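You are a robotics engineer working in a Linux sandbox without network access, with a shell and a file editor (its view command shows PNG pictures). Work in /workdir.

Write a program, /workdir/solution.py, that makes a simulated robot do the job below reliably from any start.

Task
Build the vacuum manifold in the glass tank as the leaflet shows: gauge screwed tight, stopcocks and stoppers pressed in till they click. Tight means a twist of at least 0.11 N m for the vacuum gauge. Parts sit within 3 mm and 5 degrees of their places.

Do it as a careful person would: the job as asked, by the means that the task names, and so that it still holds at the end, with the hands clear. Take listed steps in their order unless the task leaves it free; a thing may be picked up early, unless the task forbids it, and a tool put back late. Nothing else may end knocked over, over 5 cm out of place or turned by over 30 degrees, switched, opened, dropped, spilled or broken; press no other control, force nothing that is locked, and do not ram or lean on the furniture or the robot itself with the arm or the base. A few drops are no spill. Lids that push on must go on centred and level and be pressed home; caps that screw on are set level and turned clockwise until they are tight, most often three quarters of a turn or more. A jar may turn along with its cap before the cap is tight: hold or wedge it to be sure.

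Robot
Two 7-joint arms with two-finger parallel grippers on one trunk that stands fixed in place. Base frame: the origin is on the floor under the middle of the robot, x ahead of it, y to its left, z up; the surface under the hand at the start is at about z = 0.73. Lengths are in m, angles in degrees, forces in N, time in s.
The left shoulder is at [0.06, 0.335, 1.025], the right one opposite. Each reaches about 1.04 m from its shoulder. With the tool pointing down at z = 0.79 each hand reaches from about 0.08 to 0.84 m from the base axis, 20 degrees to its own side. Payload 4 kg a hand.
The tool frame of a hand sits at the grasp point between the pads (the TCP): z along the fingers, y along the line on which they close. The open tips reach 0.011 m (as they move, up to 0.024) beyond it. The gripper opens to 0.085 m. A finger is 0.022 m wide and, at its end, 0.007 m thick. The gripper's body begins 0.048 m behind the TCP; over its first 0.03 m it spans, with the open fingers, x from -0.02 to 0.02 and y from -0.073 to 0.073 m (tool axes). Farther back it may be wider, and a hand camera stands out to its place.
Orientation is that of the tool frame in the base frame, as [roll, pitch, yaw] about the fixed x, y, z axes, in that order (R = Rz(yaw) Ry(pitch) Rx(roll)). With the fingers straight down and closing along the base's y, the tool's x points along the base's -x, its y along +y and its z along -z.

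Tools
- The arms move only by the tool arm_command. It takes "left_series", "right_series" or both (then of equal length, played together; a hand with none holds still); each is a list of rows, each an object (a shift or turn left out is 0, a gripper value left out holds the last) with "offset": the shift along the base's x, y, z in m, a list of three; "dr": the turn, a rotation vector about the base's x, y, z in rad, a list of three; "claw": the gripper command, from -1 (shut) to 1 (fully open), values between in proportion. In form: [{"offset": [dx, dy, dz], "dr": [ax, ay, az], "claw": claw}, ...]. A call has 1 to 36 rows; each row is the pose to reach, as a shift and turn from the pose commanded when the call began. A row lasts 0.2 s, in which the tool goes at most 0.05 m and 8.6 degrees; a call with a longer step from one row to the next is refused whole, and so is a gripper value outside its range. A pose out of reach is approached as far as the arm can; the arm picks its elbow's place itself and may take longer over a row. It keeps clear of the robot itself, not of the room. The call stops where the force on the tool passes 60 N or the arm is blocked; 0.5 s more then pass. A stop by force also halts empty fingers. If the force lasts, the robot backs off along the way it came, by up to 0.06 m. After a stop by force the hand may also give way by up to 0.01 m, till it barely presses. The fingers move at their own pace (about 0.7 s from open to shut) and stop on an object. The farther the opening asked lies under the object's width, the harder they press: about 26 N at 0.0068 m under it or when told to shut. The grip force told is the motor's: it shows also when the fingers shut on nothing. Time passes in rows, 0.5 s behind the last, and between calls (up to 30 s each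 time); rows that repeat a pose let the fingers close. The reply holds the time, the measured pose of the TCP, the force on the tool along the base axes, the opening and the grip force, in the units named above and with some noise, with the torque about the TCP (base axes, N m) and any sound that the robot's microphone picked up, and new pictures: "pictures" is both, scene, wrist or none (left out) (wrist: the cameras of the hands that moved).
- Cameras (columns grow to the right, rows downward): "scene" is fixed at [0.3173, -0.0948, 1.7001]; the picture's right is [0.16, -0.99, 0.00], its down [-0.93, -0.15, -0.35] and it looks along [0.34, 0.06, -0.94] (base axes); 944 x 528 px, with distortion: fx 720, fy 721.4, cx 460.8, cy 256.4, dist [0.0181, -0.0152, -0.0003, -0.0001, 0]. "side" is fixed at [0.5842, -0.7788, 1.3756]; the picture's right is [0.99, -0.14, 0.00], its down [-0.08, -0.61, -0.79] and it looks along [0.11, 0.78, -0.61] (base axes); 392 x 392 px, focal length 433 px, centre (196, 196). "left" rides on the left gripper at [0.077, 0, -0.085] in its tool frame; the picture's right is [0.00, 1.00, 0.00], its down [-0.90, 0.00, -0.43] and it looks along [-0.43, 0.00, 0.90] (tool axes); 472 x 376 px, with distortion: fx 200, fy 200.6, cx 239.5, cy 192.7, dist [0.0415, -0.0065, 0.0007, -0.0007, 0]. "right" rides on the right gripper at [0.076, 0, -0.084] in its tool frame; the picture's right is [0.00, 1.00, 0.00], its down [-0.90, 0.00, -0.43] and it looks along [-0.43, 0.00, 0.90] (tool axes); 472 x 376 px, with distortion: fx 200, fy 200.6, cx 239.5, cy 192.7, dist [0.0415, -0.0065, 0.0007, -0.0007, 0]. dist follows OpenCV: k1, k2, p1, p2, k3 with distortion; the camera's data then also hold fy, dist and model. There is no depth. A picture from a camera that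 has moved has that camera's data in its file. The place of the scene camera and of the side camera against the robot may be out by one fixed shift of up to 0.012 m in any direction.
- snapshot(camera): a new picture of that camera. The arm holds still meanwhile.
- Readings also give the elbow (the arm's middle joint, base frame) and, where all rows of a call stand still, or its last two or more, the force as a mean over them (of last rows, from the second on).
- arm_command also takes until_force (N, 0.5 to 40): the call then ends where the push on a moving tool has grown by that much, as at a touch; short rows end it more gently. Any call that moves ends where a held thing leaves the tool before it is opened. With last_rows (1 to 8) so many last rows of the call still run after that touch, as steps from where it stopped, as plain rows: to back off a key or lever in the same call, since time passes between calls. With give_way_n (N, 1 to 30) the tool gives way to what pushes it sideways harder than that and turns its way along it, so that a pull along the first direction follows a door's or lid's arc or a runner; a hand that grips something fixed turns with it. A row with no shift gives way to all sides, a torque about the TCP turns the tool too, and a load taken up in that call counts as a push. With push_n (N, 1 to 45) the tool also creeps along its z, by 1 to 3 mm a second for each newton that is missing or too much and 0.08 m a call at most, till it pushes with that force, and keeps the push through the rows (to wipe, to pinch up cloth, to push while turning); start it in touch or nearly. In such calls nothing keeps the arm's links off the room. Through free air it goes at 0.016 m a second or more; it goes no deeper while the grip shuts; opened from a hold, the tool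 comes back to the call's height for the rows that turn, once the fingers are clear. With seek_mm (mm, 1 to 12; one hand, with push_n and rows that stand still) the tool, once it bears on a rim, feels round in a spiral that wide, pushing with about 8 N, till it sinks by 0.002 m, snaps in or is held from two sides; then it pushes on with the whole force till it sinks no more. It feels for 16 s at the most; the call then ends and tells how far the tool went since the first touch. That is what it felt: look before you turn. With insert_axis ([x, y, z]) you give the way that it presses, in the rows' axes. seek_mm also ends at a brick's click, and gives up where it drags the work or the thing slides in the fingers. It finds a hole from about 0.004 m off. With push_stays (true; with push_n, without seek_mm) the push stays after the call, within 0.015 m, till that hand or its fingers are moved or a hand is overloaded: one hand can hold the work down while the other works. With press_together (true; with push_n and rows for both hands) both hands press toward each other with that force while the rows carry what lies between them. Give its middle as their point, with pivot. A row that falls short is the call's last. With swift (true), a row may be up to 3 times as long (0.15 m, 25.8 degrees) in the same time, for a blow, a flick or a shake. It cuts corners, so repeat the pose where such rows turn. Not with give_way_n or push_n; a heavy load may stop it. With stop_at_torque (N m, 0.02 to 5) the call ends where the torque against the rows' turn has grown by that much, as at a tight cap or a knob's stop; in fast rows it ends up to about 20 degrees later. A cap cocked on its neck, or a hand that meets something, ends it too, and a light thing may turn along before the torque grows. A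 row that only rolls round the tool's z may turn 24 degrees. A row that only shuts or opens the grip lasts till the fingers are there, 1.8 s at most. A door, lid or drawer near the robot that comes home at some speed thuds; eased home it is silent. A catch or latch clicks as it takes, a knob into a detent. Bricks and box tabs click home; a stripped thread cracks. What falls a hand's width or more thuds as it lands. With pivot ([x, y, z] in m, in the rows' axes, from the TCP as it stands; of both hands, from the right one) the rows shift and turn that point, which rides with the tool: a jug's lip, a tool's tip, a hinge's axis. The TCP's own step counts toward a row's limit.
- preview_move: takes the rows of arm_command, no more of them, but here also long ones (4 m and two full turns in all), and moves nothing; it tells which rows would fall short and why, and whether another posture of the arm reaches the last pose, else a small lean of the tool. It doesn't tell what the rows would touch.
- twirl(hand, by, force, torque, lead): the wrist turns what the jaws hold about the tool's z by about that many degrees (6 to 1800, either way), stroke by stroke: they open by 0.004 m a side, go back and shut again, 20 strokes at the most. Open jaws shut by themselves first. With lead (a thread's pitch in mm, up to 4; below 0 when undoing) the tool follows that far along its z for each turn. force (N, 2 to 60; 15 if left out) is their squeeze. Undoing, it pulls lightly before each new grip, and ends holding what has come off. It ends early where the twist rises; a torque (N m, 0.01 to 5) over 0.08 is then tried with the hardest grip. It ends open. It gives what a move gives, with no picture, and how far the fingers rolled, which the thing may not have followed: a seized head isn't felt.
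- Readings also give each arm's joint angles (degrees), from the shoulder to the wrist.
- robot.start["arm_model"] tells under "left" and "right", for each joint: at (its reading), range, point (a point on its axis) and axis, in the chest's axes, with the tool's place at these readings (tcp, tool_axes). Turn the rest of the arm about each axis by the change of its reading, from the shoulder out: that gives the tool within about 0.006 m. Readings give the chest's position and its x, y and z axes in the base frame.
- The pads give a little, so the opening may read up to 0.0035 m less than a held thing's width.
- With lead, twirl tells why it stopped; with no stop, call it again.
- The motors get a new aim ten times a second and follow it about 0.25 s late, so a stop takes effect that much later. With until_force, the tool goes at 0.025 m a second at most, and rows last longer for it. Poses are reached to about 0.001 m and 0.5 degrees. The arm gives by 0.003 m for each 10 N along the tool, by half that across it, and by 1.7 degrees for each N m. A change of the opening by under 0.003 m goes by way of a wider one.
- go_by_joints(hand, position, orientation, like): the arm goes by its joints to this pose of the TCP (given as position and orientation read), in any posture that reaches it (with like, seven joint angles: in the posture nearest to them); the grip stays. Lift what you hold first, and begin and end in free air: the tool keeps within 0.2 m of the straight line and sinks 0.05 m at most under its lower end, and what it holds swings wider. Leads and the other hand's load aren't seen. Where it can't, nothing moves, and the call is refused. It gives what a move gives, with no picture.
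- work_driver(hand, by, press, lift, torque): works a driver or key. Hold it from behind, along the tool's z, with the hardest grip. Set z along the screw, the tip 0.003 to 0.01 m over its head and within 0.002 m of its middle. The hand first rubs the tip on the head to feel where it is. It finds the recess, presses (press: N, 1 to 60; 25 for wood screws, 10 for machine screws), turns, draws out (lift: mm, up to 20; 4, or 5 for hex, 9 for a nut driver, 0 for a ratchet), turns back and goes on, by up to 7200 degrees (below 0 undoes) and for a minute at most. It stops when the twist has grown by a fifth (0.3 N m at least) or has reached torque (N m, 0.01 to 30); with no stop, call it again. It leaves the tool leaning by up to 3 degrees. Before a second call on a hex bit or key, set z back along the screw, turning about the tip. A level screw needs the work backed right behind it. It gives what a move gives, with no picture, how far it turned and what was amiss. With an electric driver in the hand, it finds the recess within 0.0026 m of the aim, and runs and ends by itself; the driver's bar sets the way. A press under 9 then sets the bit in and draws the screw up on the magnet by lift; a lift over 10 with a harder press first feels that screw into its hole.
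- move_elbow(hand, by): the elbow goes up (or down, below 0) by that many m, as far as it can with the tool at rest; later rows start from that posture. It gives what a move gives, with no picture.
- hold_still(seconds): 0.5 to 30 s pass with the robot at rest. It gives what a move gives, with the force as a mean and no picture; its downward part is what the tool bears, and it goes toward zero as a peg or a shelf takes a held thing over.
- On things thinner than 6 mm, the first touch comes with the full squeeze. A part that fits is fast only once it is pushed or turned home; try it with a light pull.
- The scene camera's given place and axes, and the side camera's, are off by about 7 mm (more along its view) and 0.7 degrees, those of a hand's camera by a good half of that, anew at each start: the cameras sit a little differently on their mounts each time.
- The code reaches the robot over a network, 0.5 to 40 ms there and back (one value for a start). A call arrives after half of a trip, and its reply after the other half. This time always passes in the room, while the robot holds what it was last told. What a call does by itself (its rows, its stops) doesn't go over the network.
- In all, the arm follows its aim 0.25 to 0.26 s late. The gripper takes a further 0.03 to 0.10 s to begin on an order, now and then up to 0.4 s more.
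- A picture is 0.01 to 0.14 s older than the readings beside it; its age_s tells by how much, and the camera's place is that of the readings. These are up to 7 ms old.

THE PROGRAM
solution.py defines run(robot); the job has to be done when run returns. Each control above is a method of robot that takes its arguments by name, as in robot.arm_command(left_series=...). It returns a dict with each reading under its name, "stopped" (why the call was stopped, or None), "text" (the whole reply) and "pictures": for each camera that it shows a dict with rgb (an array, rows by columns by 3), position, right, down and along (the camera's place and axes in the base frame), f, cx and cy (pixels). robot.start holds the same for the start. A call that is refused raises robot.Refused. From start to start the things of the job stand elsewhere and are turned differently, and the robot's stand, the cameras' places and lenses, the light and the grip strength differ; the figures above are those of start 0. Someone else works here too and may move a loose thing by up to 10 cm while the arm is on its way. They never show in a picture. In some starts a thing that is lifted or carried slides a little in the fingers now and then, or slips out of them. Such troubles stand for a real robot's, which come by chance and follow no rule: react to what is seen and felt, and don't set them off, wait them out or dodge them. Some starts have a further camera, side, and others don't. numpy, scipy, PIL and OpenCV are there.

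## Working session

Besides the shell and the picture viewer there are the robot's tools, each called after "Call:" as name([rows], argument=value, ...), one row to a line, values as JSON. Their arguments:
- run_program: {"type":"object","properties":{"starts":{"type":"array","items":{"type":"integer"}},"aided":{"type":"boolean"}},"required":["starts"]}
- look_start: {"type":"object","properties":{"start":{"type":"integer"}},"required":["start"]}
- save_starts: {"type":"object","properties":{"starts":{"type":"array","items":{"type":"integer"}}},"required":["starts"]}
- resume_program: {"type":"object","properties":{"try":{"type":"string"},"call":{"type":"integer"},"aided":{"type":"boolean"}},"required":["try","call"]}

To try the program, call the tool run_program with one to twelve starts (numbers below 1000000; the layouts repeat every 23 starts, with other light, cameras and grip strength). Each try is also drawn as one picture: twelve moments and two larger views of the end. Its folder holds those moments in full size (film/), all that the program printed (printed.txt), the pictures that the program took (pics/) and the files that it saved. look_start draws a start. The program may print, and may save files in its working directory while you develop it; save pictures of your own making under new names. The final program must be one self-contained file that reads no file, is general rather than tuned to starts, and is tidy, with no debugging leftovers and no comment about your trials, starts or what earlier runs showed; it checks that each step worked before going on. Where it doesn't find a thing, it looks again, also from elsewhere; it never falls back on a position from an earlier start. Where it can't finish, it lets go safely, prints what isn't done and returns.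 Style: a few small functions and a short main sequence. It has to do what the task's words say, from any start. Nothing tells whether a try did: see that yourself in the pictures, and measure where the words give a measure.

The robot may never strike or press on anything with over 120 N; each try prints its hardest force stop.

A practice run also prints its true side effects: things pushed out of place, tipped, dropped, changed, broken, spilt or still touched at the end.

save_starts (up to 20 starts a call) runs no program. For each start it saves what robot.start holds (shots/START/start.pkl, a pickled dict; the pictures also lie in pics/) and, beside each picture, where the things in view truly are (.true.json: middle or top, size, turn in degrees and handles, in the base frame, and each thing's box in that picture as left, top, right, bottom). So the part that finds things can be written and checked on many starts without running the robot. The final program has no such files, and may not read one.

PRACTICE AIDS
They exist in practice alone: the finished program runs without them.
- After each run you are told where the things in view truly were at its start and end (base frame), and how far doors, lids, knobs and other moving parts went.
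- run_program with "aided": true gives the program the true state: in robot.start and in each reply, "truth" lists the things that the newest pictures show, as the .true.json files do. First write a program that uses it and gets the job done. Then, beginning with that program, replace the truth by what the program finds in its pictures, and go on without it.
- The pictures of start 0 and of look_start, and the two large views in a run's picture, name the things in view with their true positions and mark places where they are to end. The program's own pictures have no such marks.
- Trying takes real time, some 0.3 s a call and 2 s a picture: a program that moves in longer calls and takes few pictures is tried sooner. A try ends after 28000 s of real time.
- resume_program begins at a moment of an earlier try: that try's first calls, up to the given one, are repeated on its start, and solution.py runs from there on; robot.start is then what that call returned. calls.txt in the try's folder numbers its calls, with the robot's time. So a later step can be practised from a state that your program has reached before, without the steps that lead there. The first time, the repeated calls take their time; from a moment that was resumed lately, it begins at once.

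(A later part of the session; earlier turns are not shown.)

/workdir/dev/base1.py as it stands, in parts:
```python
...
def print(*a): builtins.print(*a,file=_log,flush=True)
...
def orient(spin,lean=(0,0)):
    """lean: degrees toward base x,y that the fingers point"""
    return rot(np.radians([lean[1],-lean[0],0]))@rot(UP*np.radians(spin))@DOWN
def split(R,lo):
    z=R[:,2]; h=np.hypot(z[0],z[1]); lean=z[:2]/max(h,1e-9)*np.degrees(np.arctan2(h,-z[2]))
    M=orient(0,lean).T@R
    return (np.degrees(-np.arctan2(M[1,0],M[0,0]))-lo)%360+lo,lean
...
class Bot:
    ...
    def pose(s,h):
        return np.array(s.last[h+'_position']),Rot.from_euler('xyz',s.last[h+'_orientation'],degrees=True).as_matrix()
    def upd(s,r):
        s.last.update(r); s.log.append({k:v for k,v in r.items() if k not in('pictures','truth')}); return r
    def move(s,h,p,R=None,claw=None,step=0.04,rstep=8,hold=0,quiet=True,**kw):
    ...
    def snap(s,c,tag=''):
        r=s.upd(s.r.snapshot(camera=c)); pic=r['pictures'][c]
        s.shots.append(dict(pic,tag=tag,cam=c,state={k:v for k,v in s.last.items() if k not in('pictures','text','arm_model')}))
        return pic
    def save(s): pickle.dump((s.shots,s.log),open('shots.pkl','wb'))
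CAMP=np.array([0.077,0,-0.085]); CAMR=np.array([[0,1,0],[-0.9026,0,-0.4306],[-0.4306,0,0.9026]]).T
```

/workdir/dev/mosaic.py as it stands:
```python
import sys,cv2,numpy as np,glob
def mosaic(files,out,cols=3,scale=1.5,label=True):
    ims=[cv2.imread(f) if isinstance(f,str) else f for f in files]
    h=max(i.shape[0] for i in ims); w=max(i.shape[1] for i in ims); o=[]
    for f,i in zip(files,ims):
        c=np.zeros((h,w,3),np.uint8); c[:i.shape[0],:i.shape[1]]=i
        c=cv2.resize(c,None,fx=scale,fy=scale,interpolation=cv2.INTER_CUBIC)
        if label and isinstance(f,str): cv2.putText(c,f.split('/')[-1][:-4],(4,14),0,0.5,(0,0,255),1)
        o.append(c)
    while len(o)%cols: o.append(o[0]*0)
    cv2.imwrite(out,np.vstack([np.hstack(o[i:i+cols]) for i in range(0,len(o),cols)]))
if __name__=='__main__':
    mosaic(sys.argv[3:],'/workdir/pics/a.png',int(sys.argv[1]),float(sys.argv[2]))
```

```bash
cd /workdir/dev; grep -h "out of reach" ../runs/006_*/log.txt | cut -c1-220 | head -5; cat > vis0.py <<'E'
import numpy as np, cv2, pickle, time
from scipy.spatial.transform import Rotation as Rot
from scipy.optimize import least_squares
def unit(v): v=np.asarray(v,float); return v/np.linalg.norm(v,axis=-1,keepdims=True)
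def rot(v): return Rot.from_rotvec(v).as_matrix()
class View:
    def __init__(s,pic,cam,fix=np.zeros(6)):
        s.cam=cam; s.rgb=pic['rgb']; s.pic=pic
        s.K=np.array([[pic['f'],0,pic['cx']],[0,pic.get('fy',pic['f']),pic['cy']],[0,0,1]]); s.dist=np.array(pic.get('dist',np.zeros(5)),float)
        s.R0=Rot.from_matrix(np.column_stack([pic['right'],pic['down'],pic['along']])).as_matrix(); s.p0=np.array(pic['position'])
        s.correct(fix)
    def correct(s,fix): s.p=s.p0+s.R0@fix[:3]; s.R=s.R0@rot(fix[3:])
    def project(s,P):
        c=(np.asarray(P)-s.p)@s.R; z=np.maximum(c[...,2],1e-3); x,y=c[...,0]/z,c[...,1]/z
        k1,k2,p1,p2,_=s.dist; r2=np.minimum(x*x+y*y,4); g=1+k1*r2+k2*r2*r2
        return np.stack([s.K[0,0]*(x*g+2*p1*x*y+p2*(r2+2*x*x))+s.K[0,2]+OFF,s.K[1,1]*(y*g+p1*(r2+2*y*y)+2*p2*x*y)+s.K[1,2]+OFF],-1)
    def local(s,uv):
        uv=np.asarray(uv,float)
        n=cv2.undistortPointsIter((uv-OFF).reshape(-1,1,2),s.K,s.dist,None,None,(3,20,1e-9)).reshape(uv.shape)
        return unit(np.concatenate([n,np.ones(n.shape[:-1]+(1,))],-1))
    def rays(s,uv): return s.local(uv)@s.R.T
    def at(s,uv,z):
        d=s.rays(uv); return s.p+d*((z-s.p[2])/d[...,2:])
OFF=0.0
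def hand_mask(shape):
    m=np.full(shape[:2],255,np.uint8)
    cv2.fillPoly(m,[np.array([[0,265],[90,260],[135,205],[185,205],[185,315],[295,315],[295,205],[345,205],[390,260],[472,265],[472,376],[0,376]])],0)
    return m
def calibrate(views,verbose=False):
    sift=cv2.SIFT_create(contrastThreshold=0.015,enable_precise_upscale=True); F=[]
    for v in views:
        k,d=sift.detectAndCompute(cv2.cvtColor(v.rgb,cv2.COLOR_RGB2GRAY),None if v.cam in('scene','side') else hand_mask(v.rgb.shape))
        F.append((v.local([p.pt for p in k]),d,np.array([p.size for p in k])))
    cams=sorted({v.cam for v in views}); I=[];J=[];A=[];B=[];W=[]
    for i,a in enumerate(views):
        for j,b in enumerate(views[:i]):
            if np.linalg.norm(a.p-b.p)<0.02: continue
            m=[(x.queryIdx,x.trainIdx) for x,y in cv2.BFMatcher().knnMatch(F[i][1],F[j][1],k=2) if x.distance<0.75*y.distance]
            if not m: continue
            q,t=np.array(m).T
            I+=[i]*len(q);J+=[j]*len(q);A.append(F[i][0][q]);B.append(F[j][0][t]); W.append(np.hypot(np.hypot(1,F[i][2][q]/4)/a.K[0,0],np.hypot(1,F[j][2][t]/4)/b.K[0,0]))
    I,J,A,B,W=np.array(I),np.array(J),np.vstack(A),np.vstack(B),np.concatenate(W)
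    def miss(x):
        for v in views: v.correct(x.reshape(-1,6)[cams.index(v.cam)])
        R=np.array([v.R for v in views]); p=np.array([v.p for v in views])
        a=np.einsum('nij,nj->ni',R[I],A); b=np.einsum('nij,nj->ni',R[J],B); t=unit(p[J]-p[I])
        na,nb=np.cross(t,a),np.cross(t,b)
        return np.sum(na*b,1)/np.sqrt(np.sum(na**2+nb**2,1)/2)/W
    x=np.zeros(6*len(cams)); sig=np.tile([0.006]*3+[0.01]*3,len(cams))
    for gate in (15,3,0.8):
        k=np.abs(miss(x))<gate; I,J,A,B,W=I[k],J[k],A[k],B[k],W[k]
        r=least_squares(lambda x:np.r_[miss(x),0.2*x/sig],x,loss='cauchy',f_scale=gate/4,x_scale=sig); x=r.x
    e=miss(x)
    if verbose:
        cov=np.linalg.inv(r.jac.T@r.jac)*np.mean(e**2)
        print(len(e),'mad',np.median(np.abs(e)).round(3))
        for c,f,s in zip(cams,x.reshape(-1,6),np.sqrt(np.diag(cov)).reshape(-1,6)): print('  ',c,(f[:3]*1000).round(2),np.degrees(f[3:]).round(2),'+-',(s[:3]*1000).round(2),np.degrees(s[3:]).round(2))
    return dict(zip(cams,x.reshape(-1,6)))
def load(run):
    shots,log=pickle.load(open(f'/workdir/runs/{run}/shots.pkl','rb')); return shots,log
E
cat > t1.py <<'E'
from vis0 import *
import vis0
for s in (0,3,7,22):
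    shots,_=load(f'006_start{s}')
    V=[View(p,p['cam']) for p in shots[:-1]]
    t=time.time(); calibrate(V,True); print(s,time.time()-t)
E
python3 t1.py
```

```text
left n 4 e [-9.8 36.9 -0.4] [-0.5  5.   0.1] q [175.3, -67.1, 87.9, 81.5, 82.2, 91.6, 102.5] el 1.1935 F [0.4, -0.5, 0.2]  left hand out of reach, approached as far as the arm can: row 4 (row 4: joint 1 at its end (1 is 
left n 4 e [-0.8  2.7  0.5] [ 0.  -0.8  0.1] q [175.6, -65.7, 90.7, 84.5, 81.3, 88.9, -80.3] el 1.2031 F [0.7, -0.7, 0.5]  left hand out of reach, approached as far as the arm can: row 4 (row 4: joint 1 at its end (1 is 
left n 1 e [2.  3.2 1.4] [-0.4 -0.3  0.7] q [175.5, -65.9, 90.6, 83.4, 80.9, 89.0, -79.8] el 1.2026 F [0.3, -1.1, -0.7]  left hand out of reach, approached as far as the arm can: row 2 (row 2: joint 1 at its end (1 is at
left n 14 e [  1.5 -42.7 -16.7] [ 17.5  18.  -78.6] q [175.3, -64.9, 91.3, 84.6, 81.1, 88.6, -86.7] el 1.2085 F [0.4, -0.3, -0.2]  left hand out of reach, approached as far as the arm can: row 2 (row 2: joint 1 at its en
left n 14 e [ 15.  -47.   -8.7] [ 37.   -7.4 -61.2] q [62.7, 75.4, 108.1, 85.8, -88.7, 91.1, -175.5] el 1.1264 F [-0.6, 0.0, -0.1]  left hand out of reach, approached as far as the arm can: row 4 (row 4: joint 7 at its e
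2562 mad 0.086
   left [2.63 3.6  1.88] [0.16 0.12 0.46] +- [0.16 0.21 0.24] [0.03 0.02 0.02]
   right [ -1.37   2.26 -10.52] [-0.26  0.06 -0.38] +- [0.16 0.22 0.24] [0.03 0.02 0.02]
   scene [ -2.81 -19.82 -12.84] [-0.52 -0.33 -0.07] +- [2.73 1.25 0.91] [0.07 0.15 0.05]
   side [-31.4   17.29   5.06] [ 1.29  2.27 -3.27] +- [7.33 7.64 6.55] [0.44 0.41 0.39]
0 1.2037112712860107
2439 mad 0.101
   left [-1.22  0.46  2.81] [ 0.24 -0.2   0.15] +- [0.15 0.18 0.21] [0.03 0.02 0.02]
   right [-3.02 -0.88 -1.05] [ 0.19  0.04 -0.05] +- [0.14 0.19 0.22] [0.03 0.02 0.02]
   scene [ 4.51 31.14  3.77] [ 2.69 -0.02 -0.14] +- [1.97 0.77 1.04] [0.04 0.1  0.06]
   side [ -2.06 -11.63   1.04] [-0.78  0.55  0.08] +- [1.55 5.93 2.01] [0.31 0.09 0.2 ]
3 1.0723237991333008
2905 mad 0.092
   left [-1.69  7.14  8.55] [ 0.16 -0.01  0.06] +- [0.1  0.18 0.2 ] [0.03 0.02 0.02]
   right [ 6.25  3.49 -2.95] [-0.02  0.04 -0.47] +- [0.14 0.18 0.2 ] [0.03 0.02 0.02]
   scene [ -1.48  15.22 -18.27] [-0.1   0.84 -0.45] +- [1.86 1.09 2.12] [0.06 0.11 0.07]
   side [ 7.1  -0.42 -1.84] [ 0.55 -0.27  0.41] +- [2.63 2.02 1.6 ] [0.11 0.14 0.08]
7 1.147650957107544
2866 mad 0.09
   left [3.16 2.91 3.11] [-0.25  0.27 -0.27] +- [0.18 0.3  0.35] [0.05 0.03 0.04]
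   right [ 3.71 -3.08 -1.42] [ 0.08 -0.11  0.26] +- [0.26 0.33 0.35] [0.05 0.04 0.04]
   scene [  5.41 -12.29   0.8 ] [-0.58 -0.47 -0.54] +- [7.2  1.73 1.79] [0.1  0.39 0.08]
   side [16.8  -7.03 -4.42] [ 0.28 -0.35  0.59] +- [15.84 22.5   6.26] [0.88 0.66 0.52]
22 1.193774938583374
```

```bash
cd /workdir/dev; cat > e4.py <<'E'
def survey(b,T):
    for h,s in(('left',1),('right',-1)):
        b.move(h,PARK[h],orient(0))
    b.snap('scene','clear')
    for h,s in(('left',1),('right',-1)):
        for spin,lean,off in ((0,(0,0),(-0.10,0.16,0.93)),(0,(20,0),(-0.06,0.02,0.93)),(90,(25,-15),(-0.08,0.08,0.94)),(180,(40,0),(-0.06,0.15,0.93)),(180,(15,0),(-0.08,0.05,0.92)),(270,(25,15),(-0.08,0.10,0.94))):
            p=[T[0]+off[0],T[1]*0.7+s*off[1],off[2]]
            b.move(h,p,orient(s*spin,(lean[0],s*lean[1])),hold=1)
            b.snap(h,'survey')
        b.move(h,PARK[h],orient(0),quiet=False)
        t=b.last['time_s']
        r=b.upd(b.r.go_by_joints(hand=h,position=PARK[h],orientation=[180,0,180],like=b.r.start[h+'_joint angles'])); print('gbj',r['time_s']-t,r[h+'_joint angles'],r['text'][-300:])
PARK={'left':[0.38,0.52,1.0],'right':[0.38,-0.52,1.0]}
def claw(w): return w/0.0425-1
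def run(robot):
    b=Bot(robot); t0=time.time()
    tr=robot.start['truth']
    def th(n,i=0): return [t for t in tr if t['name']==n][i]
    survey(b,th('manifold tank')['centre'])
    def grab(h,p,R,w):
        p=np.array(p); b.move(h,[p[0],p[1],0.93],R,claw=claw(w),hold=2); b.move(h,p-R[:,2]*0.05,R,hold=1); b.snap(h,'pre'); b.move(h,p,R,hold=1,step=0.02); b.move(h,p,R,hold=1,quiet=False); b.snap(h,'at')
        b.move(h,p,R,claw=-1,hold=2); print('width',b.last[h+'_grip_width'],b.last[h+'_grasp_force'],b.last[h+'_position'],b.last[h+'_ft_force']); b.snap(h,'shut'); b.move(h,[p[0],p[1],0.95],hold=1); b.snap(h,'held')
    def show(h,dz,dist,spins=(0,90)):
        s=1 if h=='left' else -1; o='right' if h=='left' else 'left'
        P=np.array([0.48,0.10*s,1.0])
        b.move(h,P,orient(spins[0]*s),hold=1)
        R=orient(-90*s,(0,s*88)); p=P+[0,-s*dist,dz]-R@CAMP
        b.move(o,p+[0,-s*0.15,0],R); b.move(o,p,R,hold=2,quiet=False); b.snap(o,'show')
        for sp in spins[1:]:
            b.move(o,p+[0,-s*0.1,0],R); b.move(h,P,orient(sp*s),hold=3); print('weight',b.last.get(h+'_mean force')); b.move(o,p,R,hold=2); b.snap(o,'show')
        b.move(o,p+[0,-s*0.2,0.03],R)
    def drop(h,p,R,w):
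        p=np.array(p); b.move(h,[p[0],p[1],0.93],R); b.move(h,p+[0,0,0.01],R,step=0.02,hold=1); b.move(h,p,R,step=0.003,hold=1); b.move(h,p,R,claw=claw(w),hold=2); b.snap(h,'released'); b.move(h,p+[0,0,0.03],R,step=0.01); b.move(h,[p[0],p[1],1.0])
    for h,name,i,ztip,R,w,dz,dist in(('right','cartridge stopper',0,0.741,orient(0),0.04,-0.025,0.075),('right','stopcock',0,0.755,orient(-8),0.04,-0.03,0.075),('right','vacuum gauge',0,0.758,orient(-180,(15,0)),0.06,-0.03,0.08),('left','green cartridge',0,0.785,orient(0),0.04,-0.05,0.09)):
        c=th(name,i)['centre']; p=np.array([c[0],c[1],ztip])-R[:,2]*0.0244
        grab(h,p,R,w); show(h,dz,dist); o='right' if h=='left' else 'left'
        if name=='vacuum gauge': b.move(o,PARK[o],orient(0))
        drop(h,p,R,w); b.move(h,PARK[h],orient(0))
    b.save(); print('real',time.time()-t0)
E
cat base1.py e4.py > ../solution.py
```

```text
(no output)
```

Call:
run_program(starts=[6], aided=true)

```text
start 6: the program ran to its end; ended at 231 s after 142 calls; force stops 0; side effects: none; picture: runs/007_start6/film.png
truly, at the start (base frame, m): manifold tank middle [0.655, 0.027, 0.778], turned -90.0 degrees; collecting rack middle [0.513, 0.238, 0.77], turned 176.0 degrees; tank gasket middle [0.482, 0.08, 0.735], turned -108.0 degrees; manifold cover middle [0.473, -0.267, 0.739], turned 104.0 degrees; collecting tube middle [0.654, 0.312, 0.771], turned -92.0 degrees; orange cartridge middle [0.766, 0.202, 0.765], turned -5.0 degrees; collecting tube middle [0.653, 0.276, 0.771], turned -92.0 degrees; green cartridge middle [0.549, 0.333, 0.765], turned -126.0 degrees; collecting tube middle [0.652, 0.24, 0.771], turned -92.0 degrees; purple cartridge middle [0.761, 0.126, 0.765], turned -153.0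 degrees; collecting tube middle [0.65, 0.204, 0.771], turned -92.0 degrees; yellow cartridge middle [0.754, -0.038, 0.765], turned -92.0 degrees; vacuum gauge middle [0.75, -0.138, 0.75], turned 75.0 degrees; stopcock middle [0.572, -0.059, 0.746], turned -8.0 degrees; cartridge stopper middle [0.487, -0.132, 0.739], turned 58.0 degrees; stopcock middle [0.647, -0.285, 0.746], turned -26.0 degrees
truly, at the end (base frame, m): manifold tank middle [0.68, 0.045, 0.778], turned -90.0 degrees; collecting rack middle [0.513, 0.238, 0.77], turned 176.0 degrees; tank gasket middle [0.482, 0.08, 0.735], turned -108.0 degrees; manifold cover middle [0.473, -0.267, 0.739], turned 104.0 degrees; collecting tube middle [0.654, 0.312, 0.771], turned -92.0 degrees; orange cartridge middle [0.766, 0.202, 0.765], turned -5.0 degrees; collecting tube middle [0.653, 0.276, 0.771], turned -92.0 degrees; green cartridge middle [0.55, 0.331, 0.765], turned -126.0 degrees; collecting tube middle [0.652, 0.24, 0.771], turned -92.0 degrees; purple cartridge middle [0.761, 0.126, 0.765], turned -153.0 degrees; collecting tube middle [0.65, 0.204, 0.771], turned -92.0 degrees; yellow cartridge middle [0.754, -0.038, 0.765], turned -92.0 degrees; vacuum gauge middle [0.751, -0.138, 0.75], turned 76.0 degrees; stopcock middle [0.57, -0.069, 0.741], turned -9.0 degrees; cartridge stopper middle [0.487, -0.132, 0.739], turned 57.0 degrees; stopcock middle [0.647, -0.285, 0.746], turned -26.0 degrees
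```

```bash
cd /workdir; cut -c1-230 runs/007_start6/log.txt | grep -v "^\(chest\|right_\|left_\)"; cd dev; python3 -c "
from vis0 import *
from mosaic import mosaic
shots,_=load('007_start6')
ims=[p['rgb'][0:220,130:350,::-1] for p in shots if p['tag']=='show']
mosaic(ims,'../pics/a.png',4,2)
"
```

```text
gbj 1.3000000000000043 [-83.4, 41.2, -90.7, 100.5, 41.3, 82.7, 165.8] right_wrist_torque: [-0.01, 0.04, -0.03]
gbj 1.2000000000000028 [-83.4, 41.2, -90.8, 100.5, 41.5, 82.7, 166.0] 1]
right n 1 e [ 0.8  0.  -0.1] [ 0.2  0.1 -0.2] q [-6.5, 57.4, -53.2, 99.9, 56.5, 53.8, 108.8] el 1.2562 F [-0.2, 0.7, 0.0] 
width 0.0178 32.0 [0.4867, -0.1321, 0.7657] [-0.1, 0.0, -0.5]
left n 4 e [-0.2  0.8 -0.4] [-0.2 -0.2 -0.2] q [-24.8, 103.6, -80.0, 103.4, -9.5, 10.5, 116.0] el 0.9307 F [0.2, 0.0, -0.9] 
weight [0.02, 0.07, -0.12]
right n 1 e [ 0.3 -0.2 -1.3] [ 0.1  0.1 -0. ] q [3.2, 64.8, -54.1, 74.7, 52.9, 66.4, 110.4] el 1.2097 F [1.1, 0.0, 0.0] 
width 0.0153 32.8 [0.5721, -0.0594, 0.7797] [1.0, -0.8, 0.4]
left n 4 e [-1.4  1.8 -1.1] [ 0.3 -0.2  0.1] q [-24.9, 103.7, -79.5, 103.8, -10.0, 9.9, 116.8] el 0.9318 F [0.9, -0.6, -0.3] 
weight [-0.14, 0.05, 0.13]
right n 1 e [ 0.  -0.3  0.3] [-0.2  0.3 -0.1] q [9.0, 61.5, -20.5, 59.8, 30.1, 49.4, -34.6] el 1.2261 F [0.9, -0.8, 0.3] 
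width 0.0376 32.8 [0.7442, -0.1373, 0.7815] [0.5, -0.4, -0.3]
left n 4 e [-3.5 -0.5 -0.6] [-0.2  0.3 -0.2] q [-25.4, 104.3, -79.6, 103.9, -9.0, 10.5, 115.8] el 0.9284 F [-0.2, -0.4, 0.4] 
weight [0.01, 0.25, -0.61]
left n 1 e [ 0.7 -0.2  0.5] [ 0.1 -0.3 -0.1] q [-34.6, 59.1, -64.0, 94.8, 58.5, 65.2, 134.2] el 1.2454 F [0.5, -0.2, -0.7] 
width 0.0191 32.6 [0.5487, 0.333, 0.81] [-0.3, -0.2, 1.4]
right n 23 e [ 0.5 -4.8  7.8] [-0.7 -1.4  0.1] q [-46.8, 98.3, -71.2, 106.0, -8.9, 30.1, 118.3] el 0.968 F [-0.1, -0.2, -0.7] stopped in row 23 (right hand): the arm was blocked (forearm on something outside); the commanded pose i
right n 4 e [-0.8 -3.5 -2.6] [-0.3  0.3 -0. ] q [-27.4, 105.6, -77.5, 103.2, -9.1, 12.5, 118.0] el 0.9184 F [-0.3, 0.1, -0.7]  the right forearm leant on something, up to 8 N stops so far: 1
right n 3 e [0.6 3.3 0.4] [-0.2 -0.2  0. ] q [-39.8, 101.9, -73.2, 105.7, -8.8, 22.7, 118.0] el 0.943 F [0.0, -0.7, 0.4]  stops so far: 1
left n 12 e [0.8 0.2 0. ] [-0.  -0.2 -0.1] q [0.4, 32.9, -47.8, 81.4, 24.6, 76.3, 40.8] el 1.382 F [0.3, 0.1, 0.2]  stops so far: 1
weight [-0.18, 0.32, 0.15]
right n 3 e [-1.6 -2.1  0.9] [ 0.2 -0.2  0.2] q [-27.3, 105.9, -78.0, 103.2, -8.3, 12.7, 117.8] el 0.915 F [-0.1, 0.0, 0.1]  stops so far: 1
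right n 6 e [0.9 2.4 1.6] [ 0.2 -0.1 -0.2] q [-52.1, 95.5, -71.9, 106.0, -8.8, 35.9, 114.9] el 0.9903 F [0.0, -0.2, 0.2]  stops so far: 1
left n 12 e [-0.8  0.4 -0.7] [0.2 0.  0.1] q [-36.1, 48.8, -69.1, 86.7, 46.4, 76.9, 142.5] el 1.3101 F [-0.4, -0.4, -0.4]  stops so far: 1
left n 6 e [-0.4  0.7  0.7] [-0.   0.1  0.2] q [-33.9, 56.5, -61.5, 94.1, 54.4, 64.3, 136.7] el 1.2628 F [0.1, -0.6, 0.3]  stops so far: 1
left n 4 e [ 0.7 -1.3  0.7] [ 0.   0.1 -0.2] q [-33.6, 57.7, -61.4, 94.4, 55.9, 63.7, 136.1] el 1.2523 F [0.2, 0.2, 2.6]  stops so far: 1
left n 1 e [ 0.4 -0.2 -0.8] [ 0.   0.1 -0.2] q [-33.7, 57.8, -61.3, 94.5, 56.0, 63.5, 136.1] el 1.2557 F [-0.5, 0.4, 0.5]  stops so far: 1
left n 4 e [-2.   0.7  0.9] [ 0.  -0.4  0.3] q [-34.9, 54.7, -63.4, 94.0, 53.3, 65.8, 137.2] el 1.2726 F [-0.3, -0.6, -0.5]  stops so far: 1
left n 4 e [-0.2  0.2  0.8] [ 0.   0.  -0.1] q [-36.4, 44.2, -72.0, 79.3, 41.9, 85.1, 146.5] el 1.3338 F [1.1, -0.2, 0.6]  stops so far: 1
left n 7 e [ 2.5 -4.1  0. ] [0.1 0.2 0.1] q [-82.5, 42.1, -91.8, 100.6, 42.4, 83.6, 163.9] el 1.3385 F [0.3, 0.2, 0.1]  stops so far: 1
real 243.37693858146667
```

View /workdir/pics/a.png

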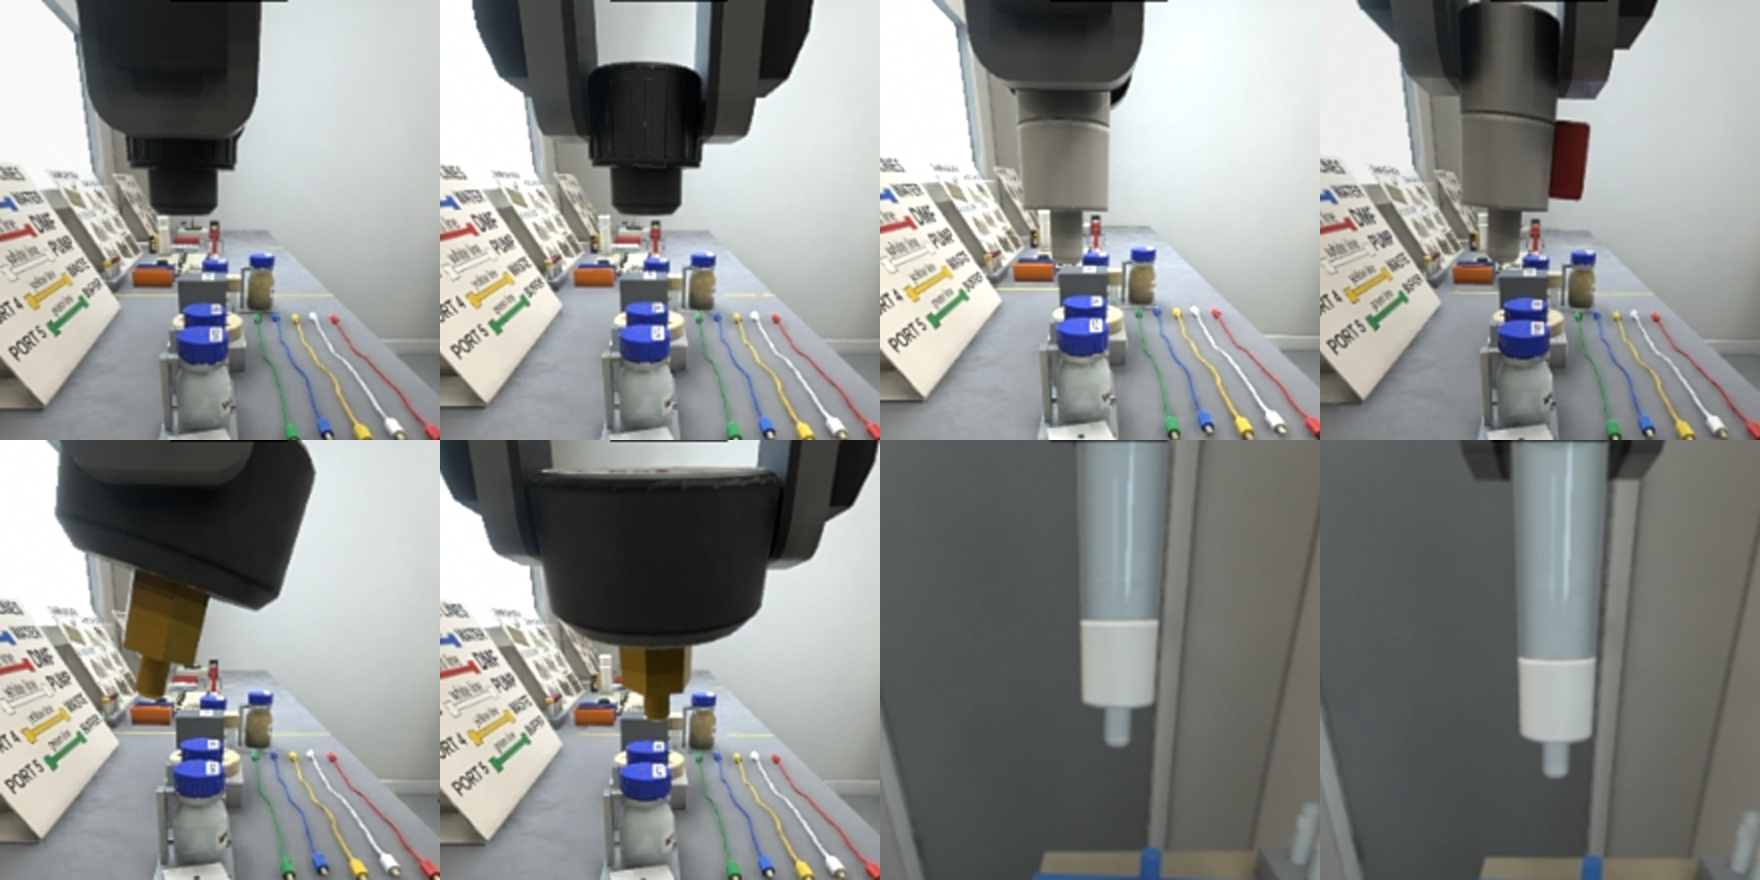

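```bash
cd /workdir/dev; cat > t2.py <<'E'
from vis0 import *
from mosaic import mosaic
shots,log=load('007_start6')
V=[View(p,p['cam']) for p in shots if p['tag']=='survey']
fix=calibrate(V,True); pickle.dump(fix,open('fix6.pkl','wb'))
def tool(p,h): return np.array(p['state'][h+'_position']),Rot.from_euler('xyz',p['state'][h+'_orientation'],degrees=True).as_matrix()
def rect(v,o,ex,ey,x0,x1,y0,y1,s=8,gamma=0.6):
    X,Y=np.meshgrid(np.arange(x0*s,x1*s)/s,np.arange(y0*s,y1*s)/s)
    P=o+(X[...,None]*ex+Y[...,None]*ey)/1000; uv=v.project(P).astype(np.float32)
    im=cv2.remap(v.rgb[...,::-1].copy(),uv[...,0],uv[...,1],cv2.INTER_CUBIC); im=(255*(im/255.)**gamma).astype(np.uint8); g=im.copy()
    for x in range(x0,x1):
        if x%5==0: cv2.line(g,((x-x0)*s,0),((x-x0)*s,9999),(0,0,255) if x%10==0 else (255,100,0),1)
    for y in range(y0,y1):
        if y%5==0: cv2.line(g,(0,(y-y0)*s),(9999,(y-y0)*s),(0,0,255) if y%10==0 else (255,100,0),1)
    im=cv2.addWeighted(im,0.65,g,0.35,0)
    for x in range(x0,x1):
        if x%10==0: cv2.putText(im,str(x),((x-x0)*s+2,12),0,0.45,(0,0,255),1)
    for y in range(y0,y1):
        if y%10==0: cv2.putText(im,str(y),(2,(y-y0)*s-2),0,0.45,(0,0,255),1)
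    return im
if __name__=='__main__':
    ims=[]
    S=[p for p in shots if p['tag']=='show']
    for i in (1,3,4,7):
        p=S[i]; v=View(p,p['cam'],fix[p['cam']]); o,R=tool(p,'left' if p['cam']=='right' else 'right')
        ex=unit(np.cross(R[:,2],o-v.p))
        ims.append(rect(v,o,ex,R[:,2],-24,24,*((0,60) if i<7 else (25,85)),s=10))
    cv2.imwrite('../pics/a.png',np.hstack(ims))
E
python3 t2.py
```

```text
1978 mad 0.102
   left [3.64 5.98 0.2 ] [ 0.5   0.28 -0.26] +- [0.12 0.2  0.24] [0.03 0.02 0.02]
   right [-0.09 -2.69  0.29] [ 0.12  0.02 -0.04] +- [0.12 0.16 0.24] [0.02 0.02 0.02]
```

View /workdir/pics/a.png

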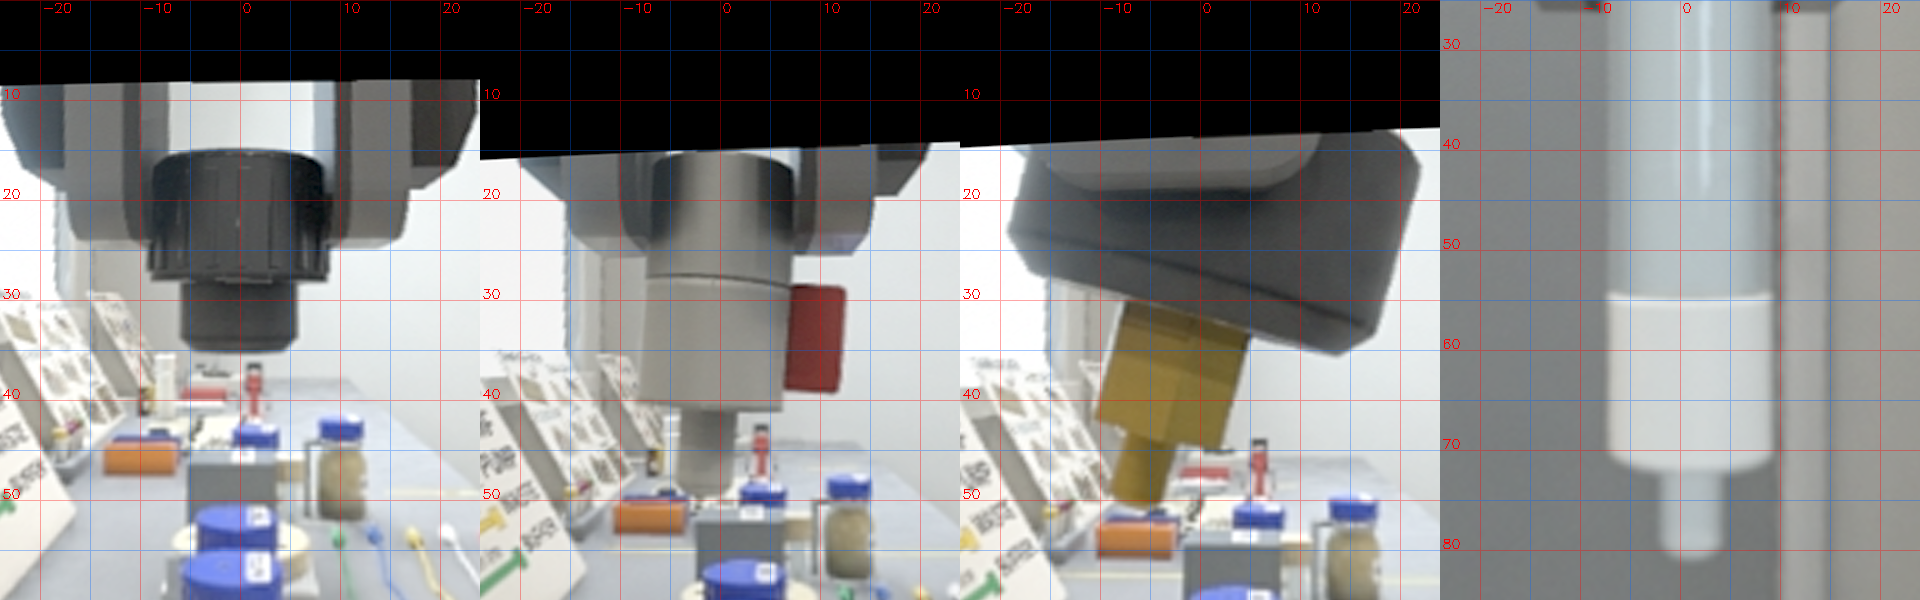

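```bash
cd /workdir/dev; cat > t3.py <<'E'
from vis0 import *
import vis0,glob,os
from mosaic import mosaic
fix=pickle.load(open('fix6.pkl','rb'))
src=open('t2.py').read(); exec(src[src.index('def tool'):src.index("if __name__")])
import json
def pv(run,n):
    f=glob.glob(f'/workdir/runs/{run}/pics/{n}_*.png')[0]; d=json.load(open(f[:-3]+'json')); d['rgb']=cv2.imread(f)[...,::-1].copy(); c=f.split('_')[-1][:-4]; return View(d,c,fix[c])
shots,log=load('007_start6')
V=[View(p,p['cam'],fix[p['cam']]) for p in shots if p['tag']=='survey']
def ax(y): y=np.radians(y); return np.array([np.cos(y),np.sin(y),0]),np.array([np.sin(y),-np.cos(y),0])
Z=np.array([0,0,1.])
def best(P): 
    o=[]
    for v in V:
        uv=v.project(P)
        if 60<uv[0]<410 and 30<uv[1]<190: o.append((np.linalg.norm(v.p-P),v))
    return [v for d,v in sorted(o,key=lambda t:t[0])]
ims=[]
def top(P,y,n=1,**k):
    ex,ey=ax(y)
    for v in best(np.array(P))[:n]: ims.append(rect(v,np.array(P),ex,ey,-115,115,-55,55,s=4,gamma=0.9))
top([0.513,0.238,0.781],176); top([0.482,0.08,0.741],-108); top([0.473,-0.267,0.748],104); top([0.655,0.027,0.735],-90)
top([0.675,0.258,0.755],-92); top([0.685,-0.2,0.745],-90)
ex,ey=ax(176); ims.append(rect(pv('003_start6','008'),np.array([0.513,0.238,0.73])-ey*0.0215,ex,-Z,-115,115,-100,10,s=4,gamma=0.7))
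ex,ey=ax(-90); ims.append(rect(pv('004_start6','037'),np.array([0.625,0.027,0.73]),ex,-Z,-115,115,-100,10,s=4,gamma=0.9))
mosaic(ims,'../pics/a.png',2,1)
E
python3 t3.py
```

```text
(no output)
```

View /workdir/pics/a.png

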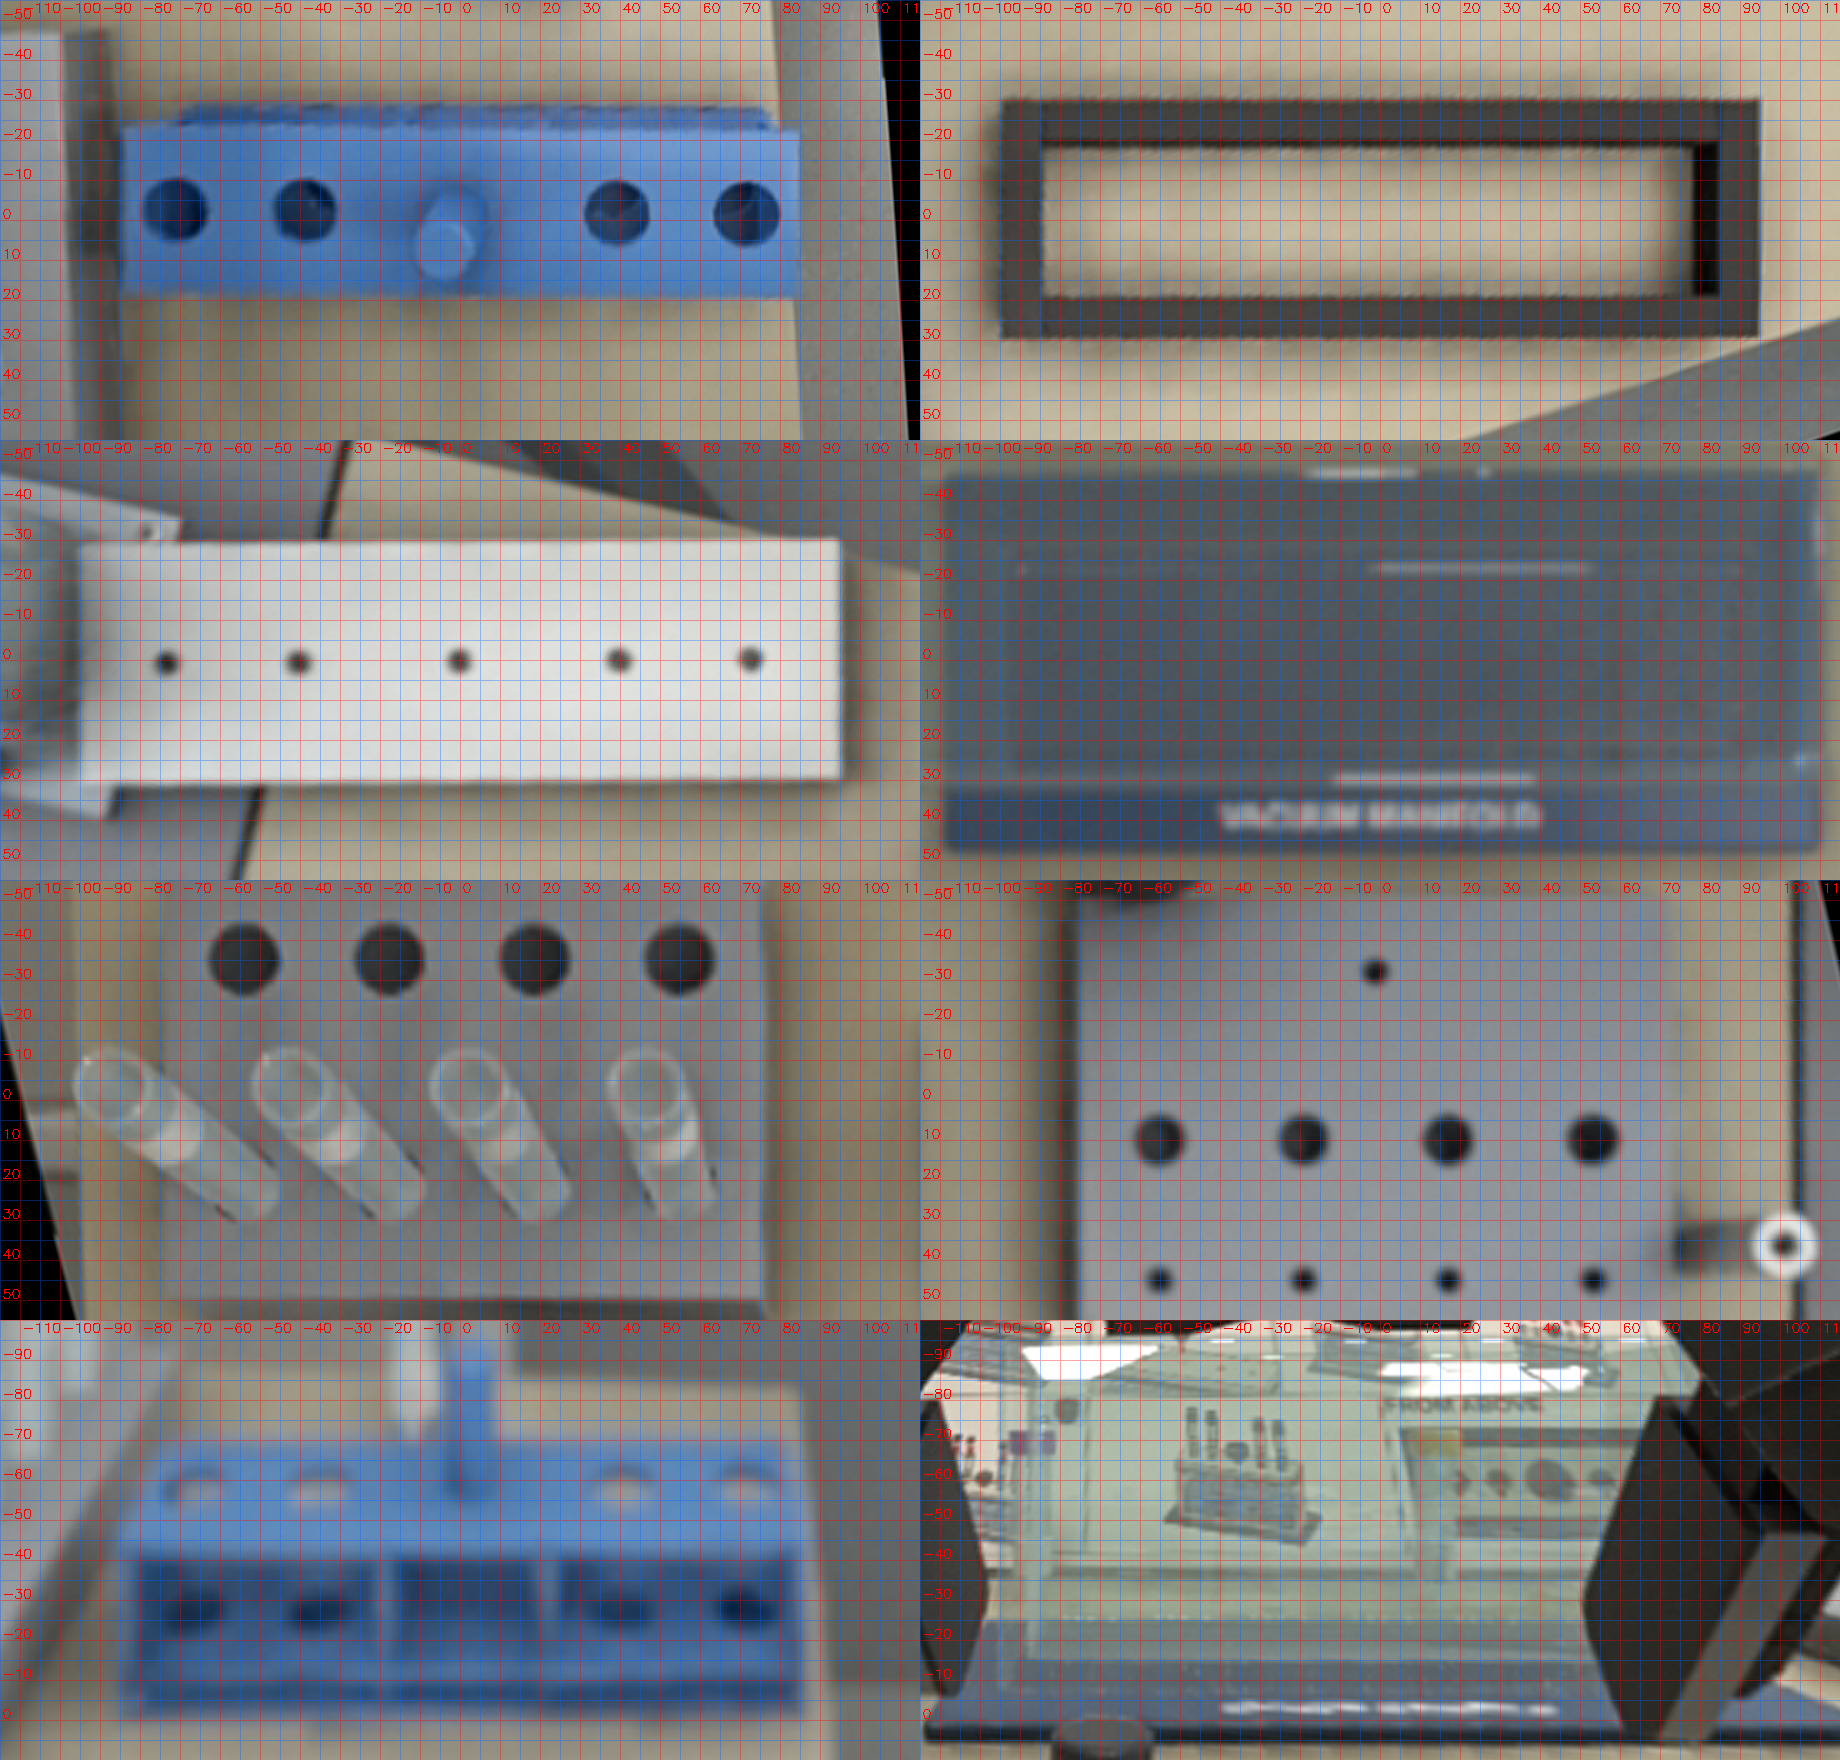

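```bash
cd /workdir/dev; cat > t4.py <<'E'
src=open('t3.py').read(); exec(src[:src.index("shots,log=load")])
shots=pickle.load(open('/workdir/runs/004_start6/shots.pkl','rb'))
ims=[]
for p in shots[:3]:
    v=View(p,'right',fix['right']); o,R=tool(p,'left')
    ex=R[:,0] if not ims else R[:,1]
    ims.append(rect(v,o,ex,R[:,2],-80 if ims else -70,80 if ims else 115,-215,30,s=4,gamma=0.5))
cv2.imwrite('../pics/a.png',np.hstack(ims))
E
python3 t4.py
```

```text
(no output)
```

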